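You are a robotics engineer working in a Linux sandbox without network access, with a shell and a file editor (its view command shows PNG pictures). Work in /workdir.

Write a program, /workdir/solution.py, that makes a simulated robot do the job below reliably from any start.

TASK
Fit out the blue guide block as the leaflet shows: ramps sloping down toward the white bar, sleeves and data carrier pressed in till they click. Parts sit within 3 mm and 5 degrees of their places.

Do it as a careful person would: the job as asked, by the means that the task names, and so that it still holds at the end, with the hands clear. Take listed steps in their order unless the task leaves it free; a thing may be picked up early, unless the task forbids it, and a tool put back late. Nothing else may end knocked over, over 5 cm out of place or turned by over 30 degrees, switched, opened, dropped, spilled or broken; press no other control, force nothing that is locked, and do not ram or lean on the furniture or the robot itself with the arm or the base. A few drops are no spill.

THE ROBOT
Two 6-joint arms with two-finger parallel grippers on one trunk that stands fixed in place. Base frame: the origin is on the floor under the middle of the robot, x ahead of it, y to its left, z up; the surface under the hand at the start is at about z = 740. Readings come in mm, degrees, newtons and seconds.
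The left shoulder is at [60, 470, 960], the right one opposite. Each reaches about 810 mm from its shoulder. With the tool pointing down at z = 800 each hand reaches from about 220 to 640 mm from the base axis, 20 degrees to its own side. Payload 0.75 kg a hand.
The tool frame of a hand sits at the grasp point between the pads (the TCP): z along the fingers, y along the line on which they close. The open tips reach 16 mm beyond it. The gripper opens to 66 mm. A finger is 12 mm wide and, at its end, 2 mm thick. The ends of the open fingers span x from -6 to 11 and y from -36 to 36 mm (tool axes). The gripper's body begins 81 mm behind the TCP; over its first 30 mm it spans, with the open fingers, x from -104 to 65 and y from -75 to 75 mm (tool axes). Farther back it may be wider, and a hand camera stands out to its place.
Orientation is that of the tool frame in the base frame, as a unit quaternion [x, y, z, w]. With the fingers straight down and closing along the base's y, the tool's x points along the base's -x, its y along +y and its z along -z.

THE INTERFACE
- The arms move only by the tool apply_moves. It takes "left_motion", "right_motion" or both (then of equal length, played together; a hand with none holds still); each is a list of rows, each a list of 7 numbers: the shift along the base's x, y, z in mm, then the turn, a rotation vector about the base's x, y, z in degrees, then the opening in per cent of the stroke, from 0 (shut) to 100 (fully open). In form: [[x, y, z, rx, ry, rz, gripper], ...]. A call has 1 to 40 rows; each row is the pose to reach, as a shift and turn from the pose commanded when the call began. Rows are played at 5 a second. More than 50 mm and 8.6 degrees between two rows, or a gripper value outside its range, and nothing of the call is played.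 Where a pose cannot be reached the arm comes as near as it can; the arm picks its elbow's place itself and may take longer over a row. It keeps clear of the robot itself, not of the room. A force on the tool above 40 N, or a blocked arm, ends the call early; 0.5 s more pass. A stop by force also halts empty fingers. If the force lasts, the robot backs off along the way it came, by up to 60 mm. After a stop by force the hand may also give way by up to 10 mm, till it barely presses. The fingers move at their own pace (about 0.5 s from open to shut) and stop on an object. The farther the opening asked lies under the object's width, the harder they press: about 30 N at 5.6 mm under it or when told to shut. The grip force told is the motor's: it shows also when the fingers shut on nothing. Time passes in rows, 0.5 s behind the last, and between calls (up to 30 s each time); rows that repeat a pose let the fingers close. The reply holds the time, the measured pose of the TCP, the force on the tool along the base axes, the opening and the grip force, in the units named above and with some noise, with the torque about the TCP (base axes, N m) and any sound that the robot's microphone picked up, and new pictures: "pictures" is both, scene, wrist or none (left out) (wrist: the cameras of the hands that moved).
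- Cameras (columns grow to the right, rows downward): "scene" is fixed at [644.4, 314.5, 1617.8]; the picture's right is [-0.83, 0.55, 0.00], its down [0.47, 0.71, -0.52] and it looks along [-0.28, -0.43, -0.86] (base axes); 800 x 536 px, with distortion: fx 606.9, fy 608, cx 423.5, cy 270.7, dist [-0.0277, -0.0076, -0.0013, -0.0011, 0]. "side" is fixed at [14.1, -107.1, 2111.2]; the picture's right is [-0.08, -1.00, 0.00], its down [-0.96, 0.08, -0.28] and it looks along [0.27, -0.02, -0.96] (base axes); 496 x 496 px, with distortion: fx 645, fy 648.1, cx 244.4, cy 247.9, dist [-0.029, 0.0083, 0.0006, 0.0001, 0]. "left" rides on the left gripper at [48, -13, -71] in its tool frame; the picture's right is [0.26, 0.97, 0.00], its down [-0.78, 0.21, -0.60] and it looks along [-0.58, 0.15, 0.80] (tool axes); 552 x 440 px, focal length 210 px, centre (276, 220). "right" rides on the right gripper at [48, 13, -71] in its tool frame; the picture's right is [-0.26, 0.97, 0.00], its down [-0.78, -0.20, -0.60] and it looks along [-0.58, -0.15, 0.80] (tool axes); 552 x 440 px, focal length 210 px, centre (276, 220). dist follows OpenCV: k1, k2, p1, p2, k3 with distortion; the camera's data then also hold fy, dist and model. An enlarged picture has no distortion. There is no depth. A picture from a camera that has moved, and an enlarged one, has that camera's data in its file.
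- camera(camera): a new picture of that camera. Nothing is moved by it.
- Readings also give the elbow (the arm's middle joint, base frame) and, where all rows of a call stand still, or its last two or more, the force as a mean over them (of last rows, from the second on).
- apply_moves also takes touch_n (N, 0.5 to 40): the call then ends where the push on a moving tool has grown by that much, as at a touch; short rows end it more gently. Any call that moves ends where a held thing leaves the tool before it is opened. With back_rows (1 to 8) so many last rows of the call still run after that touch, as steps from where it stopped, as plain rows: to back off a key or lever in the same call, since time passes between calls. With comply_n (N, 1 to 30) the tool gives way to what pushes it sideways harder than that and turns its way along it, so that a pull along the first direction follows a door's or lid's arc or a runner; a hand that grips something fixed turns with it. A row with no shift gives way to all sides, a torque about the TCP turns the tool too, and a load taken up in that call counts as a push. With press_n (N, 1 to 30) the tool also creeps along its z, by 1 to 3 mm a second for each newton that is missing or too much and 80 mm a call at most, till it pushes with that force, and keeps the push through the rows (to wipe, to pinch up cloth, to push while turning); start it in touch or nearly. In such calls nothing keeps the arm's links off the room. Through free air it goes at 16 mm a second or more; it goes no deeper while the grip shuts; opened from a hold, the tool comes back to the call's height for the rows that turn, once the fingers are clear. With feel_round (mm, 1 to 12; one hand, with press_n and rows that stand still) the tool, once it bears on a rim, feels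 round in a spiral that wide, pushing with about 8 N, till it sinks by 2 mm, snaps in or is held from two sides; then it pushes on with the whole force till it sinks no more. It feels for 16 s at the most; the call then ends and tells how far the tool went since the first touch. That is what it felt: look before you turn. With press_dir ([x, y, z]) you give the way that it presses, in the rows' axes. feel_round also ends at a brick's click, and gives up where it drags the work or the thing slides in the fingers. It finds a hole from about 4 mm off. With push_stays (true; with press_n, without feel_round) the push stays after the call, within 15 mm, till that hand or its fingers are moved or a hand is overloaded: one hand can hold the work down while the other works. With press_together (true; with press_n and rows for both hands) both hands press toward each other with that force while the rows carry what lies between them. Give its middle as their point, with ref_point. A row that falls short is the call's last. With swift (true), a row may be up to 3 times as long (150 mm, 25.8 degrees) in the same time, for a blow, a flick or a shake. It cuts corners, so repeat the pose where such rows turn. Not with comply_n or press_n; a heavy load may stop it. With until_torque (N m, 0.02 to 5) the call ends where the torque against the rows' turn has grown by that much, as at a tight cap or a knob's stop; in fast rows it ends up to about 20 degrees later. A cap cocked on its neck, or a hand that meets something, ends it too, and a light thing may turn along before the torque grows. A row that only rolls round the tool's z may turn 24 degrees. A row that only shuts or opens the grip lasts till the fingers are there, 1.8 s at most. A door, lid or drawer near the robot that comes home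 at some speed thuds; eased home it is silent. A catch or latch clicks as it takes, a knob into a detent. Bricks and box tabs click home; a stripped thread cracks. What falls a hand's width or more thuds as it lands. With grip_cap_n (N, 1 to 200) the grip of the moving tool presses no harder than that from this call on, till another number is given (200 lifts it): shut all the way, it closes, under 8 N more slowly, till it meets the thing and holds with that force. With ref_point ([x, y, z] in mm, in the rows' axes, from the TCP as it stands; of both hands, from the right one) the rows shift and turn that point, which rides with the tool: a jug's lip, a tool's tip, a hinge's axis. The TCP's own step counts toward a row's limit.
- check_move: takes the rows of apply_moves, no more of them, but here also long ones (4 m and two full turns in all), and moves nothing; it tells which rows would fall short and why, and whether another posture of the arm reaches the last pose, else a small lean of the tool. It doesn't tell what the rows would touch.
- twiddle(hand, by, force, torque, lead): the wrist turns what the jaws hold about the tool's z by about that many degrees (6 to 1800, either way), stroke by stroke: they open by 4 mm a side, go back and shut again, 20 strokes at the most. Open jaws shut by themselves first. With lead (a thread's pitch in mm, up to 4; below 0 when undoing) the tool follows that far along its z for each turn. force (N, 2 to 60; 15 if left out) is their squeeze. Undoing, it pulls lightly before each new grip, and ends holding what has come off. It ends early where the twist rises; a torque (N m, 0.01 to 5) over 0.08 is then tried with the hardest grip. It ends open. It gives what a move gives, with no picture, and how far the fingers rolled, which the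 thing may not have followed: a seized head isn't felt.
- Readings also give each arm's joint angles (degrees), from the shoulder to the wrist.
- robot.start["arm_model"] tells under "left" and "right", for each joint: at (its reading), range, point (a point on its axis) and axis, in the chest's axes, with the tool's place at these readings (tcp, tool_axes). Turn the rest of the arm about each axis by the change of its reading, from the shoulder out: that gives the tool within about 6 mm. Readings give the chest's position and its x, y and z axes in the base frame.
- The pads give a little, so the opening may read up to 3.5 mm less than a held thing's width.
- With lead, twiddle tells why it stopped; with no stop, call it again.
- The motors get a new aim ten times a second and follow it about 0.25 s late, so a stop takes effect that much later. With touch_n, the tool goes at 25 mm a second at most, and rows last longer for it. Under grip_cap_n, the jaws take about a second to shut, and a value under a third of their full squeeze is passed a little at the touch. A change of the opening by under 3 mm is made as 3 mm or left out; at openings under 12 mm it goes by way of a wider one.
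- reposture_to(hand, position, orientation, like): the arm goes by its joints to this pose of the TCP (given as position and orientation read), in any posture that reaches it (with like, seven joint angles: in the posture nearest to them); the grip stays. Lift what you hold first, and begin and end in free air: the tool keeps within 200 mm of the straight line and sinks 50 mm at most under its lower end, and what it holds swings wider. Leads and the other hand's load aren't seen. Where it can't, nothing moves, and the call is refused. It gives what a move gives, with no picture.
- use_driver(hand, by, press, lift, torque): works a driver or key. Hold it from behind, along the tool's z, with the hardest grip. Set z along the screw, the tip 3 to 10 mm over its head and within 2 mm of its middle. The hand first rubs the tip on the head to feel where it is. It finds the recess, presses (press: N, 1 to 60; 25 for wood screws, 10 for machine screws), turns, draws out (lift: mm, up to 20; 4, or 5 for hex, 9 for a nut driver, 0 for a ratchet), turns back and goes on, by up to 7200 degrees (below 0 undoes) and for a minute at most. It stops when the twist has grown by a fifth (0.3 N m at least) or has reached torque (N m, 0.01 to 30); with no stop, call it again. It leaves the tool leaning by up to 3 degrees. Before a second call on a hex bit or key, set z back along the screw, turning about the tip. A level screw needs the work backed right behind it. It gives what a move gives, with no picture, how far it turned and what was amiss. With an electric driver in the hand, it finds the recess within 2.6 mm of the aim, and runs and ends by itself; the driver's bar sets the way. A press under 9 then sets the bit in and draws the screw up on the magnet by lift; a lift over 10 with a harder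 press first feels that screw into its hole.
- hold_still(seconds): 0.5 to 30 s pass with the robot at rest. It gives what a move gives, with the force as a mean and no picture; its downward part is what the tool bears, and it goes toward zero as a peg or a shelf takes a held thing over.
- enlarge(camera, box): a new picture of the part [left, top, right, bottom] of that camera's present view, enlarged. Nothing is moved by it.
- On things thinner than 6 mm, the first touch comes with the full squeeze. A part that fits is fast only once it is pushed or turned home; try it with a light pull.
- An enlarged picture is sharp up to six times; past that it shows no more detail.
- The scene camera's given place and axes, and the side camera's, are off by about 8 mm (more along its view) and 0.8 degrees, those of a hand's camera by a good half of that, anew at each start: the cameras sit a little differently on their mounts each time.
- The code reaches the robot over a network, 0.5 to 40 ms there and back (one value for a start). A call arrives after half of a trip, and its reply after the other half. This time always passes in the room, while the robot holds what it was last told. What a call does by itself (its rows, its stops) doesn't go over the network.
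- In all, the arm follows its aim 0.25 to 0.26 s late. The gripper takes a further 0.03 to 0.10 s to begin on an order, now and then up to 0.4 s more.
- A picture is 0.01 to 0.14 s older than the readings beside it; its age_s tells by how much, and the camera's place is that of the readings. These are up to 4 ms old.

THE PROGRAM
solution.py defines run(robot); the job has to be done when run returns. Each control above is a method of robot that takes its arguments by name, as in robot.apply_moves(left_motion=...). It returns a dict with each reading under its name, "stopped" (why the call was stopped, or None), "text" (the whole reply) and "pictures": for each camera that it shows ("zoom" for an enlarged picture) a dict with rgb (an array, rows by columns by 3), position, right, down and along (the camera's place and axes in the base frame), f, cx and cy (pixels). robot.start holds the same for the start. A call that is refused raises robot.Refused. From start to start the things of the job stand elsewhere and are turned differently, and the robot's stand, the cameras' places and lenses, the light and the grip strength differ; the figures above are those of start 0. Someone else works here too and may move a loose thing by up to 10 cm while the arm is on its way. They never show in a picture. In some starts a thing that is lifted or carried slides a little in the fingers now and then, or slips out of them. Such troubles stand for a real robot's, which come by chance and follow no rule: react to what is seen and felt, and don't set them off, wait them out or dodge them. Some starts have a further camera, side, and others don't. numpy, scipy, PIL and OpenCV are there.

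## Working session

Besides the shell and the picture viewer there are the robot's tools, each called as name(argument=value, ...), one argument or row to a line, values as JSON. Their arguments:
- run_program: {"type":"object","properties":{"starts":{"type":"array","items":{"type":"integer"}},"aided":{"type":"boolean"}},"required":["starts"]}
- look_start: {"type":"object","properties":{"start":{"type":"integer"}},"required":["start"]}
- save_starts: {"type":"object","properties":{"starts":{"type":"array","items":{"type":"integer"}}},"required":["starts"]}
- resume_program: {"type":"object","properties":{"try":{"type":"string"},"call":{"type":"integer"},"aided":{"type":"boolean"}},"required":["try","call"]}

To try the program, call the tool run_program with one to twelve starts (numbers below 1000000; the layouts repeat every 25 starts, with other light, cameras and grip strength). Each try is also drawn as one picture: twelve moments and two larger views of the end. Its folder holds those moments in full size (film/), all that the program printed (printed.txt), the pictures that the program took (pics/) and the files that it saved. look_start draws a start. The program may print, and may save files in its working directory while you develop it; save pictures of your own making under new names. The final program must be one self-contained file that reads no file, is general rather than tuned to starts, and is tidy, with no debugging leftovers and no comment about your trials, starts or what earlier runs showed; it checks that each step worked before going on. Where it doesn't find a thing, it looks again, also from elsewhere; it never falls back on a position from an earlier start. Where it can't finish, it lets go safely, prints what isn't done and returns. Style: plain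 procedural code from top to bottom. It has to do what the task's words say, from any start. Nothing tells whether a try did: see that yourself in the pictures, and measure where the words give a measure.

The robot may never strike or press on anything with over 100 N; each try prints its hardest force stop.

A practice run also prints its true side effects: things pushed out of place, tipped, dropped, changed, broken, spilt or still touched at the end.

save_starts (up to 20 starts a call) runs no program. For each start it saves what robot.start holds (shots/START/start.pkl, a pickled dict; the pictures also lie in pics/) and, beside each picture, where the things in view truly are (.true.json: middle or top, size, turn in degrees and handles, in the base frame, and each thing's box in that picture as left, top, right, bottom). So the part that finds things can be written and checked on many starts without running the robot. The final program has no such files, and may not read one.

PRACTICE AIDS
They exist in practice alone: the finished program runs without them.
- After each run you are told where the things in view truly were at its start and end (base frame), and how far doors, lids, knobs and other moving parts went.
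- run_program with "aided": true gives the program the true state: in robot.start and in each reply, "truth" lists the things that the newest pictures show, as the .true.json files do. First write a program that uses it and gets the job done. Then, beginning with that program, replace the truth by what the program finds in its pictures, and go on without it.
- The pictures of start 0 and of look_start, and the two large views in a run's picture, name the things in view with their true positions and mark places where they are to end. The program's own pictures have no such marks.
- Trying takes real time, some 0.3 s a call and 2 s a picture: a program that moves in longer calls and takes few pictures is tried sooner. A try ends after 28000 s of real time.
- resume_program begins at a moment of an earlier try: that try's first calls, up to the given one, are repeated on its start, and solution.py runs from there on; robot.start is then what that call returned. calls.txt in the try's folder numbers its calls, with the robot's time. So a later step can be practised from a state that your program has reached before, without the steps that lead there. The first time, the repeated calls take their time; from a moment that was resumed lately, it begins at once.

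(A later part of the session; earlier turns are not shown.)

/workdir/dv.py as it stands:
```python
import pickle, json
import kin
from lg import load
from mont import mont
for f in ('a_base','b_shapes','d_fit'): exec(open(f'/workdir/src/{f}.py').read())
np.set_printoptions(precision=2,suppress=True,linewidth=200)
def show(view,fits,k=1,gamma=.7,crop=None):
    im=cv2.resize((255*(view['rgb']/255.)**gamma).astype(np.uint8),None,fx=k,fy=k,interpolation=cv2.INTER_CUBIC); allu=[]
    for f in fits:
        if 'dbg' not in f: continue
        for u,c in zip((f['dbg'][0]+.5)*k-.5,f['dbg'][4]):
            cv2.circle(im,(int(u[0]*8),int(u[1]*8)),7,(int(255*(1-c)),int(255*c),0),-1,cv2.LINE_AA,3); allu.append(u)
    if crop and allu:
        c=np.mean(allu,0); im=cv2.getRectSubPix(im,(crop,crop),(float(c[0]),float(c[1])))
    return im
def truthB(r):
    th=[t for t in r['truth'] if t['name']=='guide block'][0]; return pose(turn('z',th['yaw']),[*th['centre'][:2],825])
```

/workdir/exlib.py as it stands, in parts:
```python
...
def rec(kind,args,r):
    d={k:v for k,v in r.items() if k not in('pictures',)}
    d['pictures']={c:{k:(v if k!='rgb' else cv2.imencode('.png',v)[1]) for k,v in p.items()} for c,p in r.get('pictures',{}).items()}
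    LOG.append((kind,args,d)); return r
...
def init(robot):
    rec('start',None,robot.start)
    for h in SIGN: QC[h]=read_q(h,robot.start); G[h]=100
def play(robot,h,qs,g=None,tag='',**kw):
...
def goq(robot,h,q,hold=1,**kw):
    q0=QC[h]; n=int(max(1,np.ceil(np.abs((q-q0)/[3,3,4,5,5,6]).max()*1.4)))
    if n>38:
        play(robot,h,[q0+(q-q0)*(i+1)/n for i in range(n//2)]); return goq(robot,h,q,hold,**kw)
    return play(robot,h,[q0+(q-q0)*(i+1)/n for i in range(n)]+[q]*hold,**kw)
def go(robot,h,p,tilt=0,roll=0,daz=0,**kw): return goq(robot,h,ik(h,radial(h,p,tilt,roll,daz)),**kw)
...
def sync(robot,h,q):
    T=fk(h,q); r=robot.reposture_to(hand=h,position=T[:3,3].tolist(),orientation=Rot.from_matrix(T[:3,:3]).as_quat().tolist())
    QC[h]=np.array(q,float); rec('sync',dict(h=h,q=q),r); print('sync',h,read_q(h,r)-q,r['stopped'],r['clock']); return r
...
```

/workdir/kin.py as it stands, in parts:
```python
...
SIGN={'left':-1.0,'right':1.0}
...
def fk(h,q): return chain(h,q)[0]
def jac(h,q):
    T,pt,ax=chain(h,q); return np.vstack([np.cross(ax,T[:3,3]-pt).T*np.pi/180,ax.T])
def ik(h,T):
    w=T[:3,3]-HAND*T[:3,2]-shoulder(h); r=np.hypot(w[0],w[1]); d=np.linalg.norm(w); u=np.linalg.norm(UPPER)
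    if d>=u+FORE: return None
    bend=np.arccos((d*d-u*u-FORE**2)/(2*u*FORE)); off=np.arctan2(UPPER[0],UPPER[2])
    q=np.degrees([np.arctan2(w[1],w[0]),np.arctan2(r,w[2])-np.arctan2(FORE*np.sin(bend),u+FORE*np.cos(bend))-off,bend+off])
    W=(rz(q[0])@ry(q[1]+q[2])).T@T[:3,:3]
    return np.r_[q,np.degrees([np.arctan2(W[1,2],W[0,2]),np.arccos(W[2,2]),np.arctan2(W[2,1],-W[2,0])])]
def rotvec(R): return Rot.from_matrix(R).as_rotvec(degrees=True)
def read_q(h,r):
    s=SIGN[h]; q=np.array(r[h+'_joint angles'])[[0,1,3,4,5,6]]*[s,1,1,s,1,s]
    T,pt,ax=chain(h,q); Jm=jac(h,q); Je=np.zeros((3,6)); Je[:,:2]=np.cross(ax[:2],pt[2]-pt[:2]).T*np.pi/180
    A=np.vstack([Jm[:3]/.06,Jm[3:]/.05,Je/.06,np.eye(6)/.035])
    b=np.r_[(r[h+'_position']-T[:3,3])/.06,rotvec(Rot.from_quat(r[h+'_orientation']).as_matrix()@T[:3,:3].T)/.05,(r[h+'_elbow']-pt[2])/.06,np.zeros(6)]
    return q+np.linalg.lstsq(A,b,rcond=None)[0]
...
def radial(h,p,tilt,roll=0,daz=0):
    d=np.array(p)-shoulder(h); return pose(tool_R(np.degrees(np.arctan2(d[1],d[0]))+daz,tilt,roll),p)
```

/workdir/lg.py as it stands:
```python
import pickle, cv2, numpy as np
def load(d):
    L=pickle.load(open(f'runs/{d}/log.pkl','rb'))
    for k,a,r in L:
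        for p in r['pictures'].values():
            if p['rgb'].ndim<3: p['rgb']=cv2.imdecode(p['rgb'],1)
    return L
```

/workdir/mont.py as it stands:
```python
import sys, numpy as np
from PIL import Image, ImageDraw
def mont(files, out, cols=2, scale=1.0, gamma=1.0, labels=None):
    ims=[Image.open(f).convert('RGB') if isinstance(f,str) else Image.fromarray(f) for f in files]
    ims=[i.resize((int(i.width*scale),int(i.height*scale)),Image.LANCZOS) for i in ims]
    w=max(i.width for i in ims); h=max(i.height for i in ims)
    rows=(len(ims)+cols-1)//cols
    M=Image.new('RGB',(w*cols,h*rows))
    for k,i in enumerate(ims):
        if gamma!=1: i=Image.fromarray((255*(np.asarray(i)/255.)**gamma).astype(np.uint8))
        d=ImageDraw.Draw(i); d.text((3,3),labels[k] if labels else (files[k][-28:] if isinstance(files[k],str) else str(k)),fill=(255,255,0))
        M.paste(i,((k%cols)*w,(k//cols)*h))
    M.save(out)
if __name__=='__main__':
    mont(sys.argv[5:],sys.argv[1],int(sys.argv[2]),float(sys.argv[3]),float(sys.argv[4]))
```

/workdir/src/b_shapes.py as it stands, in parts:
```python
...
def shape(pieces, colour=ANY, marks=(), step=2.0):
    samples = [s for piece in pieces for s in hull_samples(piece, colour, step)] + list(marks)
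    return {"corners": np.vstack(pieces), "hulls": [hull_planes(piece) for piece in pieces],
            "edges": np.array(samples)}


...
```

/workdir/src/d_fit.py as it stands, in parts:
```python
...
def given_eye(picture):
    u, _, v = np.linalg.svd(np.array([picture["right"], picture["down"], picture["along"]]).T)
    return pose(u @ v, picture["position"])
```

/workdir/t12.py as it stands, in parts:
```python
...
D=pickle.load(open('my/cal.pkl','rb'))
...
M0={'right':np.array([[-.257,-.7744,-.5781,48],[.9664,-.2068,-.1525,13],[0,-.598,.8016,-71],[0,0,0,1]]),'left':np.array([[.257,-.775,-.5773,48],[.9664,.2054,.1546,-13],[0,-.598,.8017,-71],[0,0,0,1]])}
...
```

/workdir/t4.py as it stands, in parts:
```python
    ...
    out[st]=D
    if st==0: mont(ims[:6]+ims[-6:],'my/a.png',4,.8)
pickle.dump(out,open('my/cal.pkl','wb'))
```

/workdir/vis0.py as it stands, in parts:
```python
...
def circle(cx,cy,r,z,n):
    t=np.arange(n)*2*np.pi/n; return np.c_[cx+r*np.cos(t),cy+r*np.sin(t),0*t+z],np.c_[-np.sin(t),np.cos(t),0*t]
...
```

```bash
cd /workdir; cat > t13.py <<'E'
exec(open('t12.py').read().split('BS=10')[0])
for st in D:
  for h in SIGN:
    ds=[d for d in D[st] if d['h']==h and d['tag']=='cal']
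    F=[fk(h,d['q']) for d in ds]; e=np.array([d['Tc'][:3,3]-(f@M0[h])[:3,3] for d,f in zip(ds,F)])
    print(st,h,'world mean',e.mean(0),'std',e.std(0))
    A=np.vstack([np.c_[np.eye(3),f[:3,:3]] for f in F]); x=np.linalg.lstsq(A,e.ravel(),rcond=None)[0]; print('   ',x,(e.ravel()-A@x).std())
L=load('005_start0')
for k,a,r in L[:40]:
    if k=='move' and r['pictures']:
        h=a['h']; q=kin.read_q(h,r); F=fk(h,q); print(F[:3,3]-r[h+'_position'], given_eye(r['pictures'][h])[:3,3]-(F@M0[h])[:3,3],r['pictures'][h].get('age_s'))
        break
print(r['text'][:1500])
E
OMP_NUM_THREADS=1 python3 t13.py
```

```text
0 left world mean [ 2.31 -0.21 -0.28] std [0.22 0.23 0.16]
    [ 2.17 -0.22 -0.02  0.08  0.23  0.28] 0.16316911852987956
0 right world mean [ 0.86 -0.22  0.08] std [0.21 0.24 0.15]
    [ 0.73 -0.04  0.11  0.08 -0.32  0.02] 0.14712177724576125
3 left world mean [-0.11 -1.82 -0.33] std [0.23 0.2  0.18]
    [-0.2  -1.9  -0.15  0.08  0.23  0.17] 0.1696302024138622
3 right world mean [ 0.01 -0.75  0.06] std [0.21 0.2  0.16]
    [-0.11 -0.6   0.26  0.12 -0.28  0.19] 0.1372413358565806
10 left world mean [-0.35  1.55 -0.26] std [0.22 0.17 0.18]
    [-0.44  1.47 -0.07  0.09  0.19  0.17] 0.16488434888912082
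10 right world mean [-0.12  0.3  -0.1 ] std [0.26 0.18 0.16]
    [-0.19  0.47  0.18  0.2  -0.24  0.26] 0.15283079438602176
[ 0.06  0.02 -0.07] [ 0.59 -0.14  0.21] 0.039
clock: 19.5
left_position: [251.0, 419.5, 1057.8]
left_orientation: [0.127, 0.992, -0.009, -0.005]
left_ft_force: [6.5, -2.9, 0.9]
left_ft_torque: [-0.06, 0.02, 0.02]
left_gripper_width: 65.9
left_grasp_force: 0.1
left_joint angles: [13.7, -30.5, 0.0, 118.8, 1.1, 92.1, -0.8]
left_elbow: [-37.8, 494.3, 1249.1]
right_position: [379.6, -217.5, 935.0]
right_orientation: [-0.327, 0.941, 0.033, 0.08]
right_ft_force: [1.0, -0.5, 2.3]
right_ft_torque: [-0.27, 0.16, 0.04]
right_gripper_width: 65.9
right_grasp_force: 0.0
right_joint angles: [38.0, 7.3, 0.0, 105.9, 0.8, 56.9, -0.8]
right_elbow: [137.0, -410.0, 1250.0]
right joints allow a turn about the tool's z of: [170.0, -170.0]
chest position: [-0.1, 0.0, 960.0]
chest axes: [[1.0, 0.0, 0.0], [0.0, 1.0, 0.0], [0.0, 0.0, 1.0]]
```

```bash
cd /workdir; df -h . | tail -1; du -sh runs/006_start5 runs/006_start5/*; ls runs/006_start5/pics | sed -n '1,24p' | tr '\n' ' '; head -12 runs/006_start5/calls.txt; cat > t14.py <<'E'
from dv import *
L=load('006_start5')
for i,(k,a,r) in enumerate(L):
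    if k=='move' and (a['tag']=='finger' or (i+1<len(L) and L[i+1][0]=='move' and L[i+1][1]['tag']=='finger')):
        h=a['h']; print(i,r['clock'],kin.read_q(h,r)-a['qs'][-1],r[h+'_position'],r[h+'_ft_force'],r[h+'_ft_torque'],a['g'],r[h+'_gripper_width'],r[h+'_grasp_force'])
print([k for k in r])
E
python3 t14.py
```

```text
/dev/vda        252G  1.8G   80G   3% /
69M	runs/006_start5
000_left.json 000_left.png 000_right.json 000_right.png 000_scene.json 000_scene.png 000_side.json 000_side.png 005_left.json 005_left.png 006_zoom.json 006_zoom.png 007_left.json 007_left.png 009_zoom.json 009_zoom.png 010_left.json 010_left.png 011_zoom.json 011_zoom.png 012_left.json 012_left.png 014_zoom.json 014_zoom.png 1 1.7 s reposture_to
2 3.2 s reposture_to
3 10.1 s apply_moves
4 13.4 s apply_moves
5 13.5 s enlarge
6 16.8 s apply_moves
7 16.9 s enlarge
8 19.8 s apply_moves
9 19.9 s enlarge
10 23.2 s apply_moves
11 23.2 s enlarge
12 26.6 s apply_moves
14 31.2 [-0.07  0.41  0.5  -0.05  0.11  0.01] [392.3, 28.5, 878.4] [-14.7, 17.6, -1.3] [-0.29, -0.27, 0.04] 100 66.0 0.1
15 32.5 [-0.07  0.42  0.49 -0.03  0.08  0.01] [392.5, 28.4, 878.4] [-12.5, 16.4, -1.2] [-0.24, -0.23, 0.02] 100 66.0 0.0
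17 34.1 [-0.07  0.44  0.45  0.06  0.06  0.  ] [392.8, 28.4, 878.3] [-5.4, 7.2, 1.8] [0.21, 0.21, 0.04] 60 40.0 0.0
19 35.6 [-0.11  0.62  0.22  0.13  0.14 -0.01] [393.0, 28.1, 877.9] [-2.4, 3.6, 2.6] [0.25, 0.25, 0.0] 36 23.9 0.0
21 37.0 [-0.12  0.63  0.26  0.01  0.13 -0.01] [392.5, 27.9, 877.6] [-0.8, -0.2, 3.2] [0.24, 0.04, 0.02] 25 16.9 0.0
23 38.6 [-0.11  0.63  0.33  0.05  0.1  -0.01] [392.6, 28.3, 877.3] [1.2, -2.9, 3.4] [0.21, 0.3, 0.02] 0 0.0 25.4
83 165.2 [ 0.05  0.26  0.81 -0.02 -0.16  0.01] [471.3, -222.4, 878.9] [-15.4, -9.8, -1.1] [0.18, -0.36, -0.01] 100 66.0 0.0
84 166.5 [ 0.05  0.28  0.73 -0.02 -0.11  0.  ] [471.6, -222.3, 879.1] [-14.2, -7.6, -1.1] [0.14, -0.3, 0.02] 100 66.0 0.1
86 168.1 [ 0.03  0.28  0.73  0.09 -0.18 -0.08] [471.7, -222.0, 879.1] [-6.2, -3.1, 1.6] [-0.16, 0.14, 0.02] 60 40.0 0.0
88 169.5 [ 0.03  0.3   0.72 -0.12 -0.2  -0.09] [472.1, -222.5, 878.9] [-8.0, -4.5, -0.2] [0.07, 0.04, 0.0] 36 23.9 0.0
90 171.1 [ 0.02  0.3   0.65  0.09  0.04 -0.2 ] [471.5, -222.2, 879.2] [-12.5, -5.9, -0.5] [0.13, -0.34, -0.01] 25 16.1 0.1
92 172.7 [ 0.02  0.38  0.57  0.16  0.06 -0.21] [471.5, -221.9, 879.1] [-6.9, -4.0, 1.5] [-0.2, 0.12, 0.02] 0 0.0 26.2
['stopped', 'text', 'clock', 'left_position', 'left_orientation', 'left_ft_force', 'left_ft_torque', 'left_gripper_width', 'left_grasp_force', 'left_joint angles', 'left_elbow', 'right_position', 'right_orientation', 'right_ft_force', 'right_ft_torque', 'right_gripper_width', 'right_grasp_force', 'right_joint angles', 'right_elbow', "right joints allow a turn about the tool's z of", 'chest position', 'chest axes', 'truth', 'pictures']
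```

```bash
cd /workdir; python3 - <<'E'
import pickle,numpy as np,kin
for s in range(13):
    r=pickle.load(open(f'shots/{s}/start.pkl','rb'))
    print(s,r['chest position'],[np.abs(kin.fk(h,kin.read_q(h,r))[:3,3]-r[h+'_position']).max().round(2) for h in kin.SIGN],r['left_position'],r['right_position'],list(r['pictures']),[ (p['rgb'].shape[:2],p['f']) for p in r['pictures'].values()])
print(r['arm_model']['left']); print({k:v for k,v in r['pictures']['scene'].items() if k!='rgb'}); print([k for k in r])
E
```

```text
0 [-0.1, 0.0, 960.0] [np.float64(0.1), np.float64(0.07)] [351.6, 42.2, 985.0] [332.7, -253.9, 1097.4] ['scene', 'right', 'left', 'side'] [((536, 800), 606.9), ((440, 552), 209.8), ((440, 552), 209.8), ((496, 496), 645.0)]
1 [0.2, 0.3, 960.0] [np.float64(0.13), np.float64(0.04)] [342.9, 86.0, 1037.3] [367.6, -331.0, 1111.0] ['scene', 'right', 'left', 'side'] [((536, 800), 734.3), ((440, 552), 209.8), ((440, 552), 209.8), ((496, 496), 535.4)]
2 [-0.1, -0.1, 960.0] [np.float64(0.06), np.float64(0.06)] [283.9, 58.9, 1050.1] [303.2, -182.3, 1102.6] ['scene', 'right', 'left', 'side'] [((536, 800), 590.0), ((440, 552), 209.8), ((440, 552), 209.8), ((496, 496), 429.6)]
3 [-0.1, 0.1, 960.0] [np.float64(0.06), np.float64(0.06)] [286.2, 49.8, 1066.2] [301.5, -185.8, 1113.6] ['scene', 'right', 'left', 'side'] [((536, 800), 519.1), ((440, 552), 209.8), ((440, 552), 209.8), ((496, 496), 540.1)]
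4 [0.1, 0.0, 960.2] [np.float64(0.08), np.float64(0.05)] [346.3, 75.6, 1024.2] [348.8, -308.9, 1056.3] ['scene', 'right', 'left', 'side'] [((536, 800), 368.6), ((440, 552), 209.8), ((440, 552), 209.8), ((496, 496), 454.7)]
5 [-0.1, -0.1, 959.9] [np.float64(0.1), np.float64(0.02)] [339.5, 101.6, 987.7] [312.9, -166.0, 1073.1] ['scene', 'right', 'left', 'side'] [((536, 800), 538.7), ((440, 552), 209.8), ((440, 552), 209.8), ((496, 496), 553.6)]
6 [0.1, -0.2, 960.0] [np.float64(0.02), np.float64(0.08)] [348.8, 62.1, 1019.3] [423.4, -305.8, 1015.8] ['scene', 'right', 'left', 'side'] [((536, 800), 603.8), ((440, 552), 209.8), ((440, 552), 209.8), ((496, 496), 550.9)]
7 [0.1, 0.1, 960.1] [np.float64(0.13), np.float64(0.06)] [328.2, 132.5, 986.8] [366.5, -202.1, 1015.4] ['scene', 'right', 'left', 'side'] [((536, 800), 591.3), ((440, 552), 209.8), ((440, 552), 209.8), ((496, 496), 645.0)]
8 [0.0, 0.1, 960.1] [np.float64(0.01), np.float64(0.04)] [287.5, 40.8, 1042.4] [330.5, -256.5, 1107.5] ['scene', 'right', 'left', 'side'] [((536, 800), 577.9), ((440, 552), 209.8), ((440, 552), 209.8), ((496, 496), 571.3)]
9 [-0.1, -0.1, 960.1] [np.float64(0.05), np.float64(0.09)] [342.7, 87.9, 1015.0] [309.0, -172.8, 1092.4] ['scene', 'right', 'left', 'side'] [((536, 800), 734.3), ((440, 552), 209.8), ((440, 552), 209.8), ((496, 496), 418.8)]
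10 [-0.0, 0.2, 959.9] [np.float64(0.06), np.float64(0.1)] [348.8, 61.3, 1022.0] [326.8, -260.6, 1077.1] ['scene', 'right', 'left', 'side'] [((536, 800), 381.3), ((440, 552), 209.8), ((440, 552), 209.8), ((496, 496), 623.7)]
11 [-0.0, -0.1, 960.0] [np.float64(0.07), np.float64(0.06)] [349.1, 61.9, 1018.4] [406.5, -330.2, 1069.7] ['scene', 'right', 'left', 'side'] [((536, 800), 638.6), ((440, 552), 209.8), ((440, 552), 209.8), ((496, 496), 447.1)]
12 [-0.1, 0.1, 960.0] [np.float64(0.04), np.float64(0.1)] [348.0, 65.3, 984.8] [393.6, -290.4, 1063.0] ['scene', 'right', 'left', 'side'] [((536, 800), 734.3), ((440, 552), 209.8), ((440, 552), 209.8), ((496, 496), 645.0)]
{'at': [54.57, 29.57, 0.0, 61.77, -0.03, 89.54, 54.41], 'range': [[-175.0, 175.0], [-104.0, 70.0], [0.0, 0.0], [2.0, 178.0], [-175.0, 175.0], [-105.0, 126.0], [-175.0, 175.0]], 'point': [[60.0, 470.0, -48.0], [60.0, 470.0, 0.0], [60.0, 470.0, 0.0], [175.8, 307.1, 231.5], [291.7, 144.2, 226.8], [349.7, 62.7, 224.5], [348.8, 64.1, 119.7]], 'axis': [[0.0, 0.0, -1.0], [0.8149, 0.5796, 0.0], [0.0, 0.0, 0.0], [0.8149, 0.5796, 0.0], [-0.5795, 0.8146, 0.0235], [0.8149, 0.5796, 0.0006], [0.0085, -0.0129, 0.9999]], 'slides': [False, False, False, False, False, False, False], 'tcp': [348.1, 65.3, 24.8], 'tool_axes': [[-1.0, 0.002, 0.0077], [0.0021, 0.9999, 0.0129], [-0.0077, 0.0129, -0.9999]]}
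{'position': array([   9.6,  572.6, 1844.8]), 'right': array([-0.84, -0.55,  0.  ]), 'down': array([-0.43,  0.66, -0.61]), 'along': array([ 0.34, -0.51, -0.79]), 'f': 734.3, 'cx': 423.5, 'cy': 270.7, 'fy': 735.6, 'dist': array([-0.03, -0.01, -0.  , -0.  ,  0.  ]), 'model': 'radial', 'age_s': 0.098}
['stopped', 'text', 'clock', 'left_position', 'left_orientation', 'left_ft_force', 'left_ft_torque', 'left_gripper_width', 'left_grasp_force', 'left_joint angles', 'left_elbow', 'right_position', 'right_orientation', 'right_ft_force', 'right_ft_torque', 'right_gripper_width', 'right_grasp_force', 'right_joint angles', 'right_elbow', 'chest position', 'chest axes', 'pictures', 'arm_model']
```

```bash
cd /workdir; cat kin.py exlib.py - > solution.py <<'E'
def main(robot):
    init(robot); rng=np.random.default_rng(1)
    for h in SIGN: sync(robot,h,ik(h,radial(h,[300,-400*SIGN[h],1020],0)))
    for h in SIGN:
        s=SIGN[h]
        lag={1:np.array([-.2,-.5,.2,-.2,-.2,-.2]),-1:np.array([.2,1.0,.9,.2,.2,.2])}
        for t in range(8):
            X=np.array([rng.uniform(330,520),-s*rng.uniform(20,250),900]); T=radial(h,X,rng.choice([10,20,30]),rng.uniform(-90,90)); qt=ik(h,T)
            if qt is None: continue
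            U=T.copy(); U[2,3]+=60; qu=ik(h,U)
            if qu is None: continue
            r=goq(robot,h,qu,hold=0); q=read_q(h,r); out=[]
            for it in range(7):
                if it==4: T[:3,3]+=rng.normal(0,1.5,3); qt=ik(h,T); out.append('|')
                d=qt-q; act=abs(d)>np.array([.025,.025,.025,.06,.06,.15]); L=np.where(d>0,lag[1],lag[-1]); c=np.where(act,qt-L,QC[h])
                r=goq(robot,h,c,hold=1,tag='fine'); q2=read_q(h,r)
                for sg in(1,-1):
                    m=act&(np.sign(d)==sg); lag[sg][m]=(q2-c)[m]
                q=q2; out.append((fk(h,q)[:3,3]-T[:3,3]).round(1).tolist())
            print(h,*out); print('    ',lag[1],lag[-1])
        for t in range(5):
            X=np.array([rng.uniform(330,520),-s*rng.uniform(20,250),900]); T=radial(h,X,rng.choice([10,20,30]),rng.uniform(-90,90)); qt=ik(h,T)
            if qt is None: continue
            U=T.copy(); U[2,3]+=25; qu=ik(h,U)
            if qu is None: continue
            dq=qu-qt; dq=np.where(dq>0,1,-1)*np.maximum(abs(dq),[1,0,0,1,1,1]); c=qt-np.where(dq<0,lag[1],lag[-1]); out=[]
            for it in range(5):
                goq(robot,h,c+dq,hold=0); r=play(robot,h,[c+dq*k for k in(.66,.33,.1,0,0)],tag='again'); q=read_q(h,r); c=c+qt-q; out.append((fk(h,q)[:3,3]-T[:3,3]).round(1).tolist())
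            print('again',h,*out)
        go(robot,h,[300,-400*s,1020])
E
```

```text
(no output)
```

run_program(
  starts=[2],
)

```text
start 2: the program ran to its end; ended at 350 s after 233 calls; force stops 0; side effects: none; picture: runs/007_start2/film.png
truly, at the start (base frame, mm): guide block middle [478.0, -102.0, 782.0], turned -89.0 degrees; ramp shoe middle [579.0, 141.0, 759.0], turned -9.0 degrees; ramp shoe middle [401.0, 217.0, 759.0], turned -57.0 degrees; flat shoe middle [564.0, 272.0, 759.0], turned -42.0 degrees; flat shoe middle [502.0, 333.0, 759.0], turned 156.0 degrees; bolt sleeve middle [659.0, -336.0, 753.0], turned 65.0 degrees; bolt sleeve middle [587.0, -370.0, 753.0], turned 177.0 degrees; bolt sleeve middle [366.0, -336.0, 753.0], turned -148.0 degrees; bolt sleeve middle [566.0, -468.0, 753.0], turned 99.0 degrees; data carrier middle [303.0, -322.0, 751.0], turned -18.0 degrees
truly, at the end (base frame, mm): guide block middle [478.0, -102.0, 782.0], turned -89.0 degrees; ramp shoe middle [579.0, 141.0, 759.0], turned -9.0 degrees; ramp shoe middle [401.0, 217.0, 759.0], turned -57.0 degrees; flat shoe middle [564.0, 272.0, 759.0], turned -42.0 degrees; flat shoe middle [502.0, 333.0, 759.0], turned 156.0 degrees; bolt sleeve middle [659.0, -336.0, 753.0], turned 65.0 degrees; bolt sleeve middle [587.0, -370.0, 753.0], turned 177.0 degrees; bolt sleeve middle [366.0, -336.0, 753.0], turned -148.0 degrees; bolt sleeve middle [566.0, -468.0, 753.0], turned 99.0 degrees; data carrier middle [303.0, -322.0, 751.0], turned -18.0 degrees; blue hose plug middle [285.0, 655.0, 747.0], turned 90.0 degrees; green hose plug middle [330.0, 655.0, 747.0], turned 90.0 degrees; red hose plug middle [375.0, 655.0, 747.0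], turned 90.0 degrees; yellow hose plug middle [420.0, 655.0, 747.0], turned 90.0 degrees
ain left [-0.4, -1.1, -2.7] [0.5, 0.8, 1.5] [-0.3, -0.9, 1.2] [0.3, 0.9, -0.3] [0.2, -0.7, 0.7]
again left [-1.3, -1.1, -0.5] [1.1, 0.1, -0.1] [-0.2, 0.4, -3.2] [0.4, 0.5, 2.9] [-0.4, -1.1, 1.3]
again left [-0.1, -0.0, 1.7] [-1.1, 0.0, -0.0] [1.5, -0.6, -0.2] [-0.2, 0.8, -0.3] [0.4, -1.6, 0.6]
right [-0.1, 1.1, -2.3] [-1.4, -0.4, -3.5] [0.0, -0.4, -2.2] [0.9, 0.6, -1.0] | [0.7, -0.2, -0.7] [-0.8, -0.6, -0.1] [-0.2, -0.7, -1.0]
     [-0.15 -0.03  0.23  0.9   0.   -0.35] [-0.06  2.    0.68  0.1   0.1  -0.94]
right [1.2, 1.2, 1.2] [-0.5, -1.0, -1.1] [1.3, -1.6, 0.4] [-0.4, 0.6, 0.1] | [0.0, -0.0, -0.0] [0.1, 0.9, -0.1] [-0.2, -0.5, -0.3]
     [-0.21  0.12 -0.05  0.08  0.12 -0.99] [-0.07  2.03  0.74  0.79  0.17 -0.73]
right [0.5, -1.0, 1.3] [-0.5, 0.0, -1.1] [0.3, 1.2, 1.8] [-0.5, -0.5, -0.2] | [-1.3, -0.8, -1.7] [-0.6, -0.8, -0.1] [0.9, 0.4, 0.7]
     [-0.23 -0.05  0.29 -0.36  0.34 -0.24] [0.09 1.78 0.85 0.17 0.09 0.27]
right [0.5, 1.2, 1.8] [0.1, 0.6, -0.1] [-0.0, -0.8, -1.5] [1.2, 0.4, 0.2] | [-1.3, -0.4, -1.1] [0.7, -0.4, 0.4] [1.6, 0.9, 0.8]
     [-0.19  0.03 -0.06  0.9   0.03 -0.42] [-0.14  1.96  0.67 -0.48  0.29 -1.03]
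right [1.6, -2.4, 0.3] [-1.3, -0.6, -1.9] [-0.5, 0.8, -0.0] [0.6, 0.9, 0.7] | [0.1, 0.5, 1.2] [-1.3, 0.6, 0.2] [-0.6, -0.1, -0.8]
     [-0.12 -0.03  0.19 -0.03  0.05 -0.33] [ 0.07  1.94  0.84  0.03  0.04 -0.52]
right [1.1, 1.6, -1.2] [-0.3, 0.5, -4.1] [-1.1, -1.2, -5.5] [3.6, 2.2, 4.3] | [-0.6, -0.3, -0.5] [-1.0, -0.6, -1.6] [0.0, -0.5, 3.3]
     [-0.06  0.51 -0.39 -0.12  0.08 -0.33] [ 0.11  2.43  0.68 -0.09  0.49  0.06]
right [-1.4, -0.1, 2.3] [-0.1, 0.8, -0.5] [0.7, -0.2, 2.0] [-0.1, -1.1, -0.7] | [1.3, -0.2, 0.6] [-0.2, -0.0, -0.5] [-0.6, 0.2, -0.4]
     [-0.03  0.18 -0.06 -0.04  0.28 -0.21] [ 0.05  2.29  0.56  0.24  0.3  -0.1 ]
right [0.1, -0.3, 2.5] [0.3, 0.6, -0.3] [0.9, -0.8, -1.4] [0.3, 0.3, -0.5] | [1.0, -0.2, -0.3] [-0.1, 0.4, 0.1] [0.0, 0.7, -0.2]
     [-0.14 -0.01 -0.31 -0.2  -0.19 -0.47] [ 0.17  2.42  0.51  0.29  0.46 -0.1 ]
again right [-1.3, -0.4, -4.0] [0.4, -0.4, -0.9] [-0.4, -0.3, -2.5] [-0.3, 0.5, -1.6] [-1.0, -0.9, -3.6]
again right [-0.0, 0.0, -3.8] [-0.8, -1.1, -4.8] [0.1, -0.0, -1.6] [-0.5, -1.5, -5.1] [0.0, 0.1, 0.1]
again right [-0.9, -2.2, -11.1] [1.0, 1.0, 1.9] [-0.4, -0.1, 1.1] [0.1, 0.3, 2.8] [0.6, -0.2, 2.5]
again right [-0.3, 0.4, -3.5] [-1.4, -1.7, -6.3] [-0.2, 1.9, -0.2] [-0.3, -1.5, -4.2] [-0.2, 0.3, 0.1]
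again right [-0.8, 0.2, -1.5] [0.1, -0.8, 1.1] [0.8, -0.1, -1.5] [-1.0, -0.7, 0.3] [-0.3, 0.4, -0.7]
```

```bash
cd /workdir; cat > t14.py <<'E'
from dv import *
L=load('007_start2'); n=0
for i,(k,a,r) in enumerate(L):
    if k=='move' and a['h']=='right':
        h=a['h']; q=kin.read_q(h,r); c=a['qs'][-1]
        if (a['tag']=='again' and i>205) or (a['tag']=='fine' and i<140 and i>122):
            print(i,a['tag'],'dc',c-cp,'dq',q-qp,'e',q-c,'dT',kin.fk(h,q)[:3,3]-kin.fk(h,c)[:3,3],r[h+'_ft_force'],round(r['clock']-t,1))
        cp=c;qp=q;t=r['clock']
E
python3 t14.py
```

```text
123 fine dc [ 0.38 -0.36  0.65 -0.51 -0.42  0.56] dq [ 0.01 -0.14  0.21 -0.1  -0.8   0.11] e [-0.17  1.95  0.23  0.47 -0.07 -0.42] dT [ -1.44  -2.65 -16.76] [10.6, 10.4, -3.2] 0.9
124 fine dc [ 0.36 -0.26  0.   -0.59  0.48  0.75] dq [ 0.23 -0.14 -0.02 -0.37  0.3   0.58] e [-0.3   2.07  0.21  0.69 -0.26 -0.58] dT [ -0.55  -2.65 -17.25] [8.1, 8.1, -5.6] 1.0
125 fine dc [ 0.13 -0.12  0.   -0.22  0.16  0.17] dq [ 0.27 -0.2   0.04 -0.81  0.41  0.4 ] e [-0.15  2.    0.25  0.1   0.   -0.35] dT [ -1.35  -3.19 -17.36] [5.2, 4.9, -7.2] 0.9
126 fine dc [-0.5   2.18 -0.47  0.99 -0.18 -1.01] dq [-0.4   0.15 -0.04  1.79 -0.09 -1.6 ] e [-0.06 -0.03  0.68  0.9   0.1  -0.94] dT [-3.54 -2.72 -4.06] [-5.7, -5.3, 2.6] 1.2
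128 fine dc [  0.06   5.55   5.2   -0.1  -11.05   0.  ] dq [ -0.09   3.67   3.8    0.23 -10.08  -0.31] e [-0.07  0.14 -0.34  0.45  0.61 -0.29] dT [-0.04  0.13 -0.13] [2.2, 1.6, 6.5] 1.6
129 fine dc [ 0.   -2.03  0.57 -0.34 -0.52  0.35] dq [ 0.01 -0.15  0.73 -0.74 -0.53  0.42] e [-0.06  2.02 -0.17  0.06  0.6  -0.23] dT [ -2.05  -1.7  -16.36] [12.5, 7.3, -3.1] 0.9
130 fine dc [ 0.    0.   -1.02 -0.46  0.    0.  ] dq [-0.01 -0.06 -0.12 -0.91 -0.15  0.6 ] e [-0.07  1.96  0.73 -0.4   0.45  0.38] dT [ -5.63  -4.74 -21.34] [0.0, -1.2, -7.6] 1.0
131 fine dc [ 0.    1.86 -0.05  1.31  0.61  0.59] dq [ 0.01  0.03 -0.05  1.79  0.19  0.09] e [-0.05  0.12  0.72  0.08  0.03 -0.12] dT [-3.71 -2.59 -5.49] [-7.9, -3.9, 2.5] 0.9
132 fine dc [ 0.31  0.    0.   -0.7   0.   -0.41] dq [ 0.19  0.02 -0.09 -0.65  0.16 -0.01] e [-0.17  0.14  0.63  0.13  0.19  0.28] dT [-3.17 -3.33 -5.31] [-8.6, -5.6, -0.3] 1.0
133 fine dc [ 0.   -1.91  0.88 -0.07 -0.55 -0.4 ] dq [-0.01 -0.02  0.2   0.6  -0.56 -1.41] e [-0.18  2.03 -0.05  0.8   0.17 -0.73] dT [ -1.59  -1.32 -16.49] [11.9, 8.4, -3.0] 0.9
134 fine dc [ 0.02  0.   -0.9  -0.68  0.57  0.5 ] dq [-0.01 -0.01 -0.1  -0.68  0.52  0.24] e [-0.21  2.02  0.74  0.79  0.12 -0.99] dT [ -5.27  -3.78 -21.33] [-0.2, 1.0, -5.9] 1.0
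136 fine dc [  0.21   6.32   5.84  -0.79 -12.41   0.  ] dq [  0.22   4.35   5.89  -0.61 -12.29  -0.27] e [-0.26 -0.12  0.02  0.29  0.2  -0.26] dT [ 0.5  -1.52  0.39] [1.8, 1.8, 7.2] 1.6
137 fine dc [ 0.06  0.24 -0.8   0.72  0.    0.99] dq [-0.03  0.37 -0.01  1.21 -0.07 -0.02] e [-0.35  0.01  0.8   0.79  0.13 -1.26] dT [-3.2  -4.56 -5.  ] [-7.9, -7.0, 2.3] 0.9
138 fine dc [ 0.08 -2.15 -0.06 -0.21  0.    0.27] dq [ 0.2  -0.27 -0.19 -0.84  0.05  1.3 ] e [-0.23  1.89  0.66  0.17  0.18 -0.24] dT [ -3.82  -5.06 -17.77] [2.9, 2.1, -7.6] 1.2
139 fine dc [-0.28  2.02  0.78 -0.5   0.   -0.53] dq [-0.04  0.01  0.41 -0.35 -0.27 -0.43] e [ 0.01 -0.12  0.29  0.32 -0.09 -0.14] dT [-1.36 -0.53 -0.64] [0.9, 1.3, 6.5] 0.9
206 again dc [ 1.    1.58  2.45 -1.   -4.03  1.  ] dq [ 0.63 -0.04  1.08 -0.51 -3.25  0.01] e [-0.27  1.19 -0.54  0.35  0.65 -0.55] dT [ 0.6  -1.25 -7.84] [5.2, 5.4, 3.7] 1.6
208 again dc [ 1.    1.58  2.45 -1.   -4.03  1.  ] dq [ 0.64  0.03  1.26 -0.74 -3.34  0.93] e [-0.14  0.89 -0.24  0.07  0.4  -0.11] dT [ 0.18 -1.4  -6.7 ] [4.7, 6.1, 3.6] 1.5
210 again dc [ 1.    1.58  2.45 -1.   -4.03  1.  ] dq [ 0.41  0.03  1.45 -0.34 -3.42 -0.  ] e [-0.27  0.57 -0.24  0.47  0.4  -0.61] dT [ 0.28 -1.13 -3.92] [3.4, 3.6, 4.9] 1.5
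212 again dc [ 1.    1.58  2.45 -1.   -4.03  1.  ] dq [ 0.55  0.19  1.31 -0.52 -3.25  0.63] e [-0.27  0.4  -0.45  0.28  0.69 -0.41] dT [ 0.91 -1.32 -1.41] [2.0, 1.4, 6.1] 1.5
214 again dc [ 1.    1.36  2.62  1.   -3.98  1.  ] dq [ 0.85  1.45  1.39  0.89 -3.54  1.04] e [-0.09  0.37 -0.29 -0.2   0.35 -0.25] dT [ 0.61 -1.29 -1.97] [2.7, 1.9, 5.1] 1.6
216 again dc [ 1.    1.36  2.62  1.   -3.98  1.  ] dq [ 0.86  0.09  2.24  0.3  -3.98  1.1 ] e [-0.2   0.73  0.28 -0.1   0.   -0.21] dT [-0.74 -3.01 -8.29] [6.2, 3.4, 3.7] 1.6
218 again dc [ 1.    1.36  2.62  1.   -3.98  1.  ] dq [ 0.99 -0.01  1.86  0.58 -3.77  0.7 ] e [ 0.01  1.02 -0.21 -0.18  0.38 -0.28] dT [-0.84 -1.02 -8.52] [7.8, 3.7, 3.2] 1.6
220 again dc [ 1.    1.36  2.62  1.   -3.98  1.  ] dq [ 0.73  0.07  1.88  0.71 -3.86  0.5 ] e [-0.19  1.35  0.    0.05  0.27 -0.34] dT [ -1.16  -2.53 -12.67] [8.4, 4.0, 1.7] 1.6
222 again dc [ 1.    1.36  2.62  1.   -3.98  1.  ] dq [ 0.64 -0.06  1.94  0.85 -3.91  0.82] e [-0.12  1.33  0.02 -0.03  0.25 -0.07] dT [ -1.27  -2.2  -12.58] [10.5, 5.9, 2.2] 1.6
224 again dc [ 1.    2.63  2.02 -1.   -4.64 -1.  ] dq [ 1.01  0.57  1.93 -1.1  -4.76 -0.68] e [-0.06  0.08 -0.08  0.29  0.16 -0.02] dT [-0.05 -0.13 -0.45] [3.3, 0.2, 5.9] 1.6
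226 again dc [ 1.    2.63  2.02 -1.   -4.64 -1.  ] dq [ 0.78  0.14  1.08 -0.64 -3.78 -0.6 ] e [-0.15 -0.01 -0.3   0.24  0.74  0.17] dT [ 0.08 -0.91  0.61] [2.5, 1.3, 5.8] 1.6
228 again dc [ 1.    2.63  2.02 -1.   -4.64 -1.  ] dq [ 0.79  0.61  1.09 -0.82 -4.4  -0.7 ] e [-0.28  0.2  -0.18  0.64  0.2  -0.36] dT [ 0.92 -0.96 -0.85] [2.5, -0.2, 6.4] 1.6
230 again dc [ 1.    2.63  2.02 -1.   -4.64 -1.  ] dq [ 0.75  0.42  1.1  -0.75 -4.01 -0.69] e [-0.24 -0.03  0.1   0.36  0.12 -0.09] dT [-0.06 -1.66 -0.57] [1.1, 0.4, 5.8] 1.6
232 again dc [ 1.    2.63  2.02 -1.   -4.64 -1.  ] dq [ 0.5   0.66  1.2  -0.24 -4.62 -1.17] e [-0.21  0.01  0.26  0.53 -0.18 -0.31] dT [-0.38 -1.31 -1.28] [2.7, -0.2, 6.5] 1.6
```

```bash
cd /workdir; cat > t14.py <<'E'
from dv import *
L=load('007_start2'); R=[]
for i,(k,a,r) in enumerate(L):
    if k=='move' and a['h']=='right':
        h=a['h']; q=kin.read_q(h,r); c=a['qs'][-1]; J=kin.jac(h,q)
        tau=J[:3].T@np.array(r[h+'_ft_force'])*180/np.pi/1000+J[3:].T@np.array(r[h+'_ft_torque'])
        if i>121: R.append((q-c,tau,q-qp,np.full(6,a['tag']!='')))
        qp=q
e,tau,dq,tg=np.array(R).transpose(1,0,2)
im=np.full((600,1500,3),255,np.uint8)
for j in range(6):
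    m=tg[:,j]>0
    print(j,np.polyfit(e[m,j],tau[m,j],1),np.corrcoef(e[m,j],tau[m,j])[0,1].round(2),[ (e[m&(dq[:,j]*s>.2),j].mean().round(2),e[m&(dq[:,j]*s>.2),j].std().round(2),tau[m&(dq[:,j]*s>.2),j].mean().round(2),tau[m&(dq[:,j]*s>.2),j].std().round(2)) for s in(1,-1)])
    for x,y,d in zip(e[m,j],tau[m,j],dq[m,j]):
        u=(j%3)*500+20+460*(x-e[m,j].min())/np.ptp(e[m,j]); v=(j//3)*300+280-260*(y-tau[m,j].min())/np.ptp(tau[m,j])
        cv2.circle(im,(int(u),int(v)),3,(255,0,0) if d>.1 else (0,0,255) if d<-.1 else (120,120,120),-1)
    cv2.putText(im,f'{j} e {e[m,j].min():.2f}..{e[m,j].max():.2f} tau {tau[m,j].min():.2f}..{tau[m,j].max():.2f}',((j%3)*500+20,(j//3)*300+15),0,.45,(0,0,0))
mont([im],'my/a.png',1)
E
python3 t14.py | sed 's/np.float64//g'
```

```text
0 [ 0.89 -0.01] 0.35 [((-0.16), (0.09), (-0.23), (0.26)), ((0.01), (0.12), (0.47), (0.13))]
1 [ 1.56 -1.94] 0.69 [((0.11), (0.18), (-1.84), (1.39)), ((2.28), (0.36), (1.96), (1.07))]
2 [ 5.09 -1.83] 0.81 [((-0.13), (0.27), (-2.85), (1.01)), ((0.56), (0.21), (2.38), (1.4))]
3 [ 0.01 -0.03] 0.04 [((0.08), (0.41), (-0.06), (0.11)), ((0.19), (0.28), (-0.01), (0.07))]
4 [-0.82 -0.23] -0.14 [((0.24), (0.2), (0.24), (1.27)), ((0.31), (0.26), (-0.99), (1.0))]
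5 [0.03 0.  ] 0.27 [((-0.22), (0.26), (-0.02), (0.04)), ((-0.14), (0.44), (0.01), (0.04))]
```

View /workdir/my/a.png

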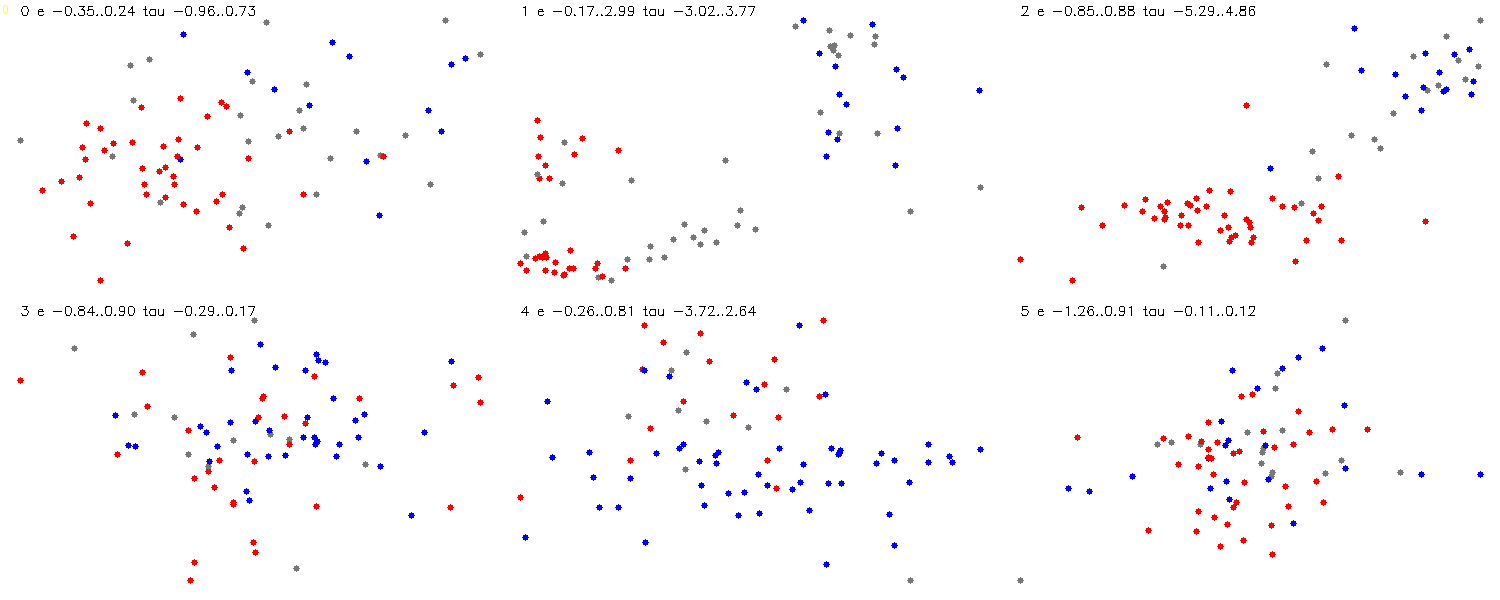

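```bash
cd /workdir; cat kin.py exlib.py - > solution.py <<'E'
def main(robot):
    init(robot); h='right'
    sync(robot,'left',ik('left',radial('left',[300,400,1020],0)))
    T=radial(h,[420,-200,920],15,20); sync(robot,h,ik(h,T))
    def mv(rows,tag,**kw):
        r=robot.apply_moves(right_motion=[[float(x) for x in w] for w in rows],**kw); rec('raw',dict(rows=rows,tag=tag),r)
        q=read_q(h,r); F=fk(h,q); print(tag,q-ik(h,T),F[:3,3]-T[:3,3],rotvec(F[:3,:3]@T[:3,:3].T),round(r['clock'],1)); return r
    def quiet(rows): robot.apply_moves(right_motion=[[float(x) for x in w] for w in rows])
    Z=lambda z,g=100:[0,0,z,0,0,0,g]
    for i in range(6): quiet([Z(20),Z(40)]); mv([Z(-20),Z(-40),Z(-40)],'same')
    for i in range(3): mv([Z(0)]*2,'still')
    for i in range(6): mv([Z(.001*(-1)**i)],'tiny')
    for i in range(4): mv([Z(.1*(-1)**i)],'0.1')
    for i in range(4): mv([Z(.3*(-1)**i)],'0.3')
    for i in range(4): mv([Z(1*(-1)**i)],'1')
    for i in range(4): quiet([Z(20),Z(40)]); mv([Z(-40+d) for d in(20,8,3,1,.5,.25,.1,.05,.02,0)],'slow')
    for i in range(4): mv([Z(0,100-10*((i+1)%2))]*2,'grip')
    for i in range(4): quiet([Z(20),Z(40)]); mv([Z(-20),Z(-40),Z(-40)],'touch',touch_n=30)
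E
```

```text
(no output)
```

run_program(
  starts=[2],
)

```text
start 2: the program ran to its end; ended at 65 s after 55 calls; force stops 0; side effects: none; picture: runs/008_start2/film.png
truly, at the start (base frame, mm): guide block middle [478.0, -102.0, 782.0], turned -89.0 degrees; ramp shoe middle [579.0, 141.0, 759.0], turned -9.0 degrees; ramp shoe middle [401.0, 217.0, 759.0], turned -57.0 degrees; flat shoe middle [564.0, 272.0, 759.0], turned -42.0 degrees; flat shoe middle [502.0, 333.0, 759.0], turned 156.0 degrees; bolt sleeve middle [659.0, -336.0, 753.0], turned 65.0 degrees; bolt sleeve middle [587.0, -370.0, 753.0], turned 177.0 degrees; bolt sleeve middle [366.0, -336.0, 753.0], turned -148.0 degrees; bolt sleeve middle [566.0, -468.0, 753.0], turned 99.0 degrees; data carrier middle [303.0, -322.0, 751.0], turned -18.0 degrees
truly, at the end (base frame, mm): guide block middle [478.0, -102.0, 782.0], turned -89.0 degrees; ramp shoe middle [579.0, 141.0, 759.0], turned -9.0 degrees; ramp shoe middle [401.0, 217.0, 759.0], turned -57.0 degrees; flat shoe middle [564.0, 272.0, 759.0], turned -42.0 degrees; flat shoe middle [502.0, 333.0, 759.0], turned 156.0 degrees; bolt sleeve middle [659.0, -336.0, 753.0], turned 65.0 degrees; bolt sleeve middle [587.0, -370.0, 753.0], turned 177.0 degrees; bolt sleeve middle [366.0, -336.0, 753.0], turned -148.0 degrees; bolt sleeve middle [566.0, -468.0, 753.0], turned 99.0 degrees; data carrier middle [303.0, -322.0, 751.0], turned -18.0 degrees; blue hose plug middle [285.0, 655.0, 747.0], turned 90.0 degrees; green hose plug middle [330.0, 655.0, 747.0], turned 90.0 degrees; red hose plug middle [375.0, 655.0, 747.0], turned 90.0 degrees; yellow hose plug middle [420.0, 655.0, 747.0], turned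 90.0 degrees; leaflet middle [779.0, -59.0, 873.0], turned -84.0 degrees
-0.01  0.21  0.25] [-0.29  0.46 -1.78] [-0.18  0.32 -0.17] 20.6
tiny [ 0.07  0.33 -0.13 -0.01  0.16  0.25] [-0.36  0.39 -1.99] [-0.17  0.32 -0.17] 21.4
tiny [ 0.06  0.33 -0.1  -0.02  0.14  0.25] [-0.38  0.29 -2.16] [-0.18  0.32 -0.17] 22.1
tiny [ 0.06  0.36 -0.07 -0.02  0.08  0.25] [-0.35  0.24 -2.47] [-0.19  0.32 -0.17] 22.9
tiny [ 0.05  0.36 -0.05 -0.03  0.06  0.25] [-0.37  0.14 -2.63] [-0.2   0.32 -0.18] 23.6
0.1 [ 0.06  0.36 -0.02 -0.03  0.04  0.25] [-0.47  0.13 -2.75] [-0.2   0.33 -0.17] 24.4
0.1 [ 0.05  0.37  0.   -0.03  0.03  0.25] [-0.48  0.03 -2.94] [-0.21  0.34 -0.18] 25.1
0.1 [ 0.02  0.35 -0.   -0.05  0.09  0.25] [-0.43 -0.29 -2.81] [-0.25  0.36 -0.19] 25.9
0.1 [ 0.03  0.36  0.01 -0.06  0.1   0.25] [-0.57 -0.33 -2.99] [-0.27  0.38 -0.19] 26.6
0.3 [ 0.02  0.37  0.02 -0.05  0.05  0.25] [-0.47 -0.32 -3.05] [-0.25  0.36 -0.19] 27.4
0.3 [ 0.02  0.37  0.04 -0.06  0.07  0.25] [-0.6  -0.45 -3.24] [-0.29  0.39 -0.19] 28.1
0.3 [ 0.05  0.39  0.16 -0.03  0.03  0.25] [-1.22 -0.5  -3.97] [-0.31  0.49 -0.18] 28.9
0.3 [ 0.05  0.39  0.22 -0.03 -0.08  0.25] [-1.15 -0.51 -4.18] [-0.29  0.44 -0.19] 29.6
1 [ 0.04  0.39  0.24 -0.03 -0.08  0.25] [-1.25 -0.61 -4.36] [-0.3   0.46 -0.19] 30.4
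1 [ 0.04  0.39  0.26 -0.03 -0.08  0.25] [-1.34 -0.7  -4.46] [-0.32  0.48 -0.19] 31.1
1 [ 0.04  0.39  0.31 -0.03 -0.11  0.25] [-1.45 -0.81 -4.67] [-0.33  0.49 -0.19] 31.9
1 [ 0.04  0.39  0.32 -0.04 -0.1   0.25] [-1.54 -0.9  -4.77] [-0.34  0.51 -0.19] 32.6
slow [ 0.02  0.08  0.1  -0.01  0.08  0.2 ] [-0.8  -0.41 -1.28] [-0.12  0.24 -0.17] 36.1
slow [ 0.04  0.03  0.22 -0.02 -0.12  0.21] [-0.83 -0.27 -1.37] [-0.05  0.12 -0.15] 39.6
slow [ 0.02  0.07  0.34 -0.01 -0.22  0.23] [-1.05 -0.62 -2.24] [-0.07  0.18 -0.2 ] 43.1
slow [-0.04 -0.06  0.13  0.07  0.13  0.2 ] [-0.81 -0.78 -0.41] [-0.03  0.23 -0.26] 46.6
grip [ 0.03  0.16  0.15 -0.03  0.23  0.25] [-1.49 -0.89 -2.3 ] [-0.3   0.45 -0.19] 47.8
grip [0.03 0.16 0.13 0.09 0.31 0.26] [-1.8  -0.8  -2.29] [-0.25  0.58 -0.27] 49.3
grip [ 0.03  0.15  0.2  -0.03  0.04  0.24] [-1.17 -0.68 -2.34] [-0.2   0.33 -0.19] 50.5
grip [0.04 0.15 0.2  0.05 0.12 0.31] [-1.6  -0.6  -2.41] [-0.18  0.45 -0.27] 52.1
touch [-0.02  0.27 -0.38  0.04  0.51 -0.03] [ 0.18  0.11 -0.41] [-0.22  0.34 -0.  ] 55.4
touch [ 0.1   0.39 -0.32 -0.02  0.36  0.02] [-0.22  0.74 -1.59] [-0.27  0.34  0.09] 58.7
touch [ 0.06  0.34 -0.18 -0.06  0.33  0.01] [-0.47  0.09 -1.94] [-0.33  0.36  0.08] 62.0
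touch [ 0.06  0.04 -0.09  0.    0.48  0.  ] [-1.19 -0.28 -0.19] [-0.25  0.34  0.06] 65.3
```

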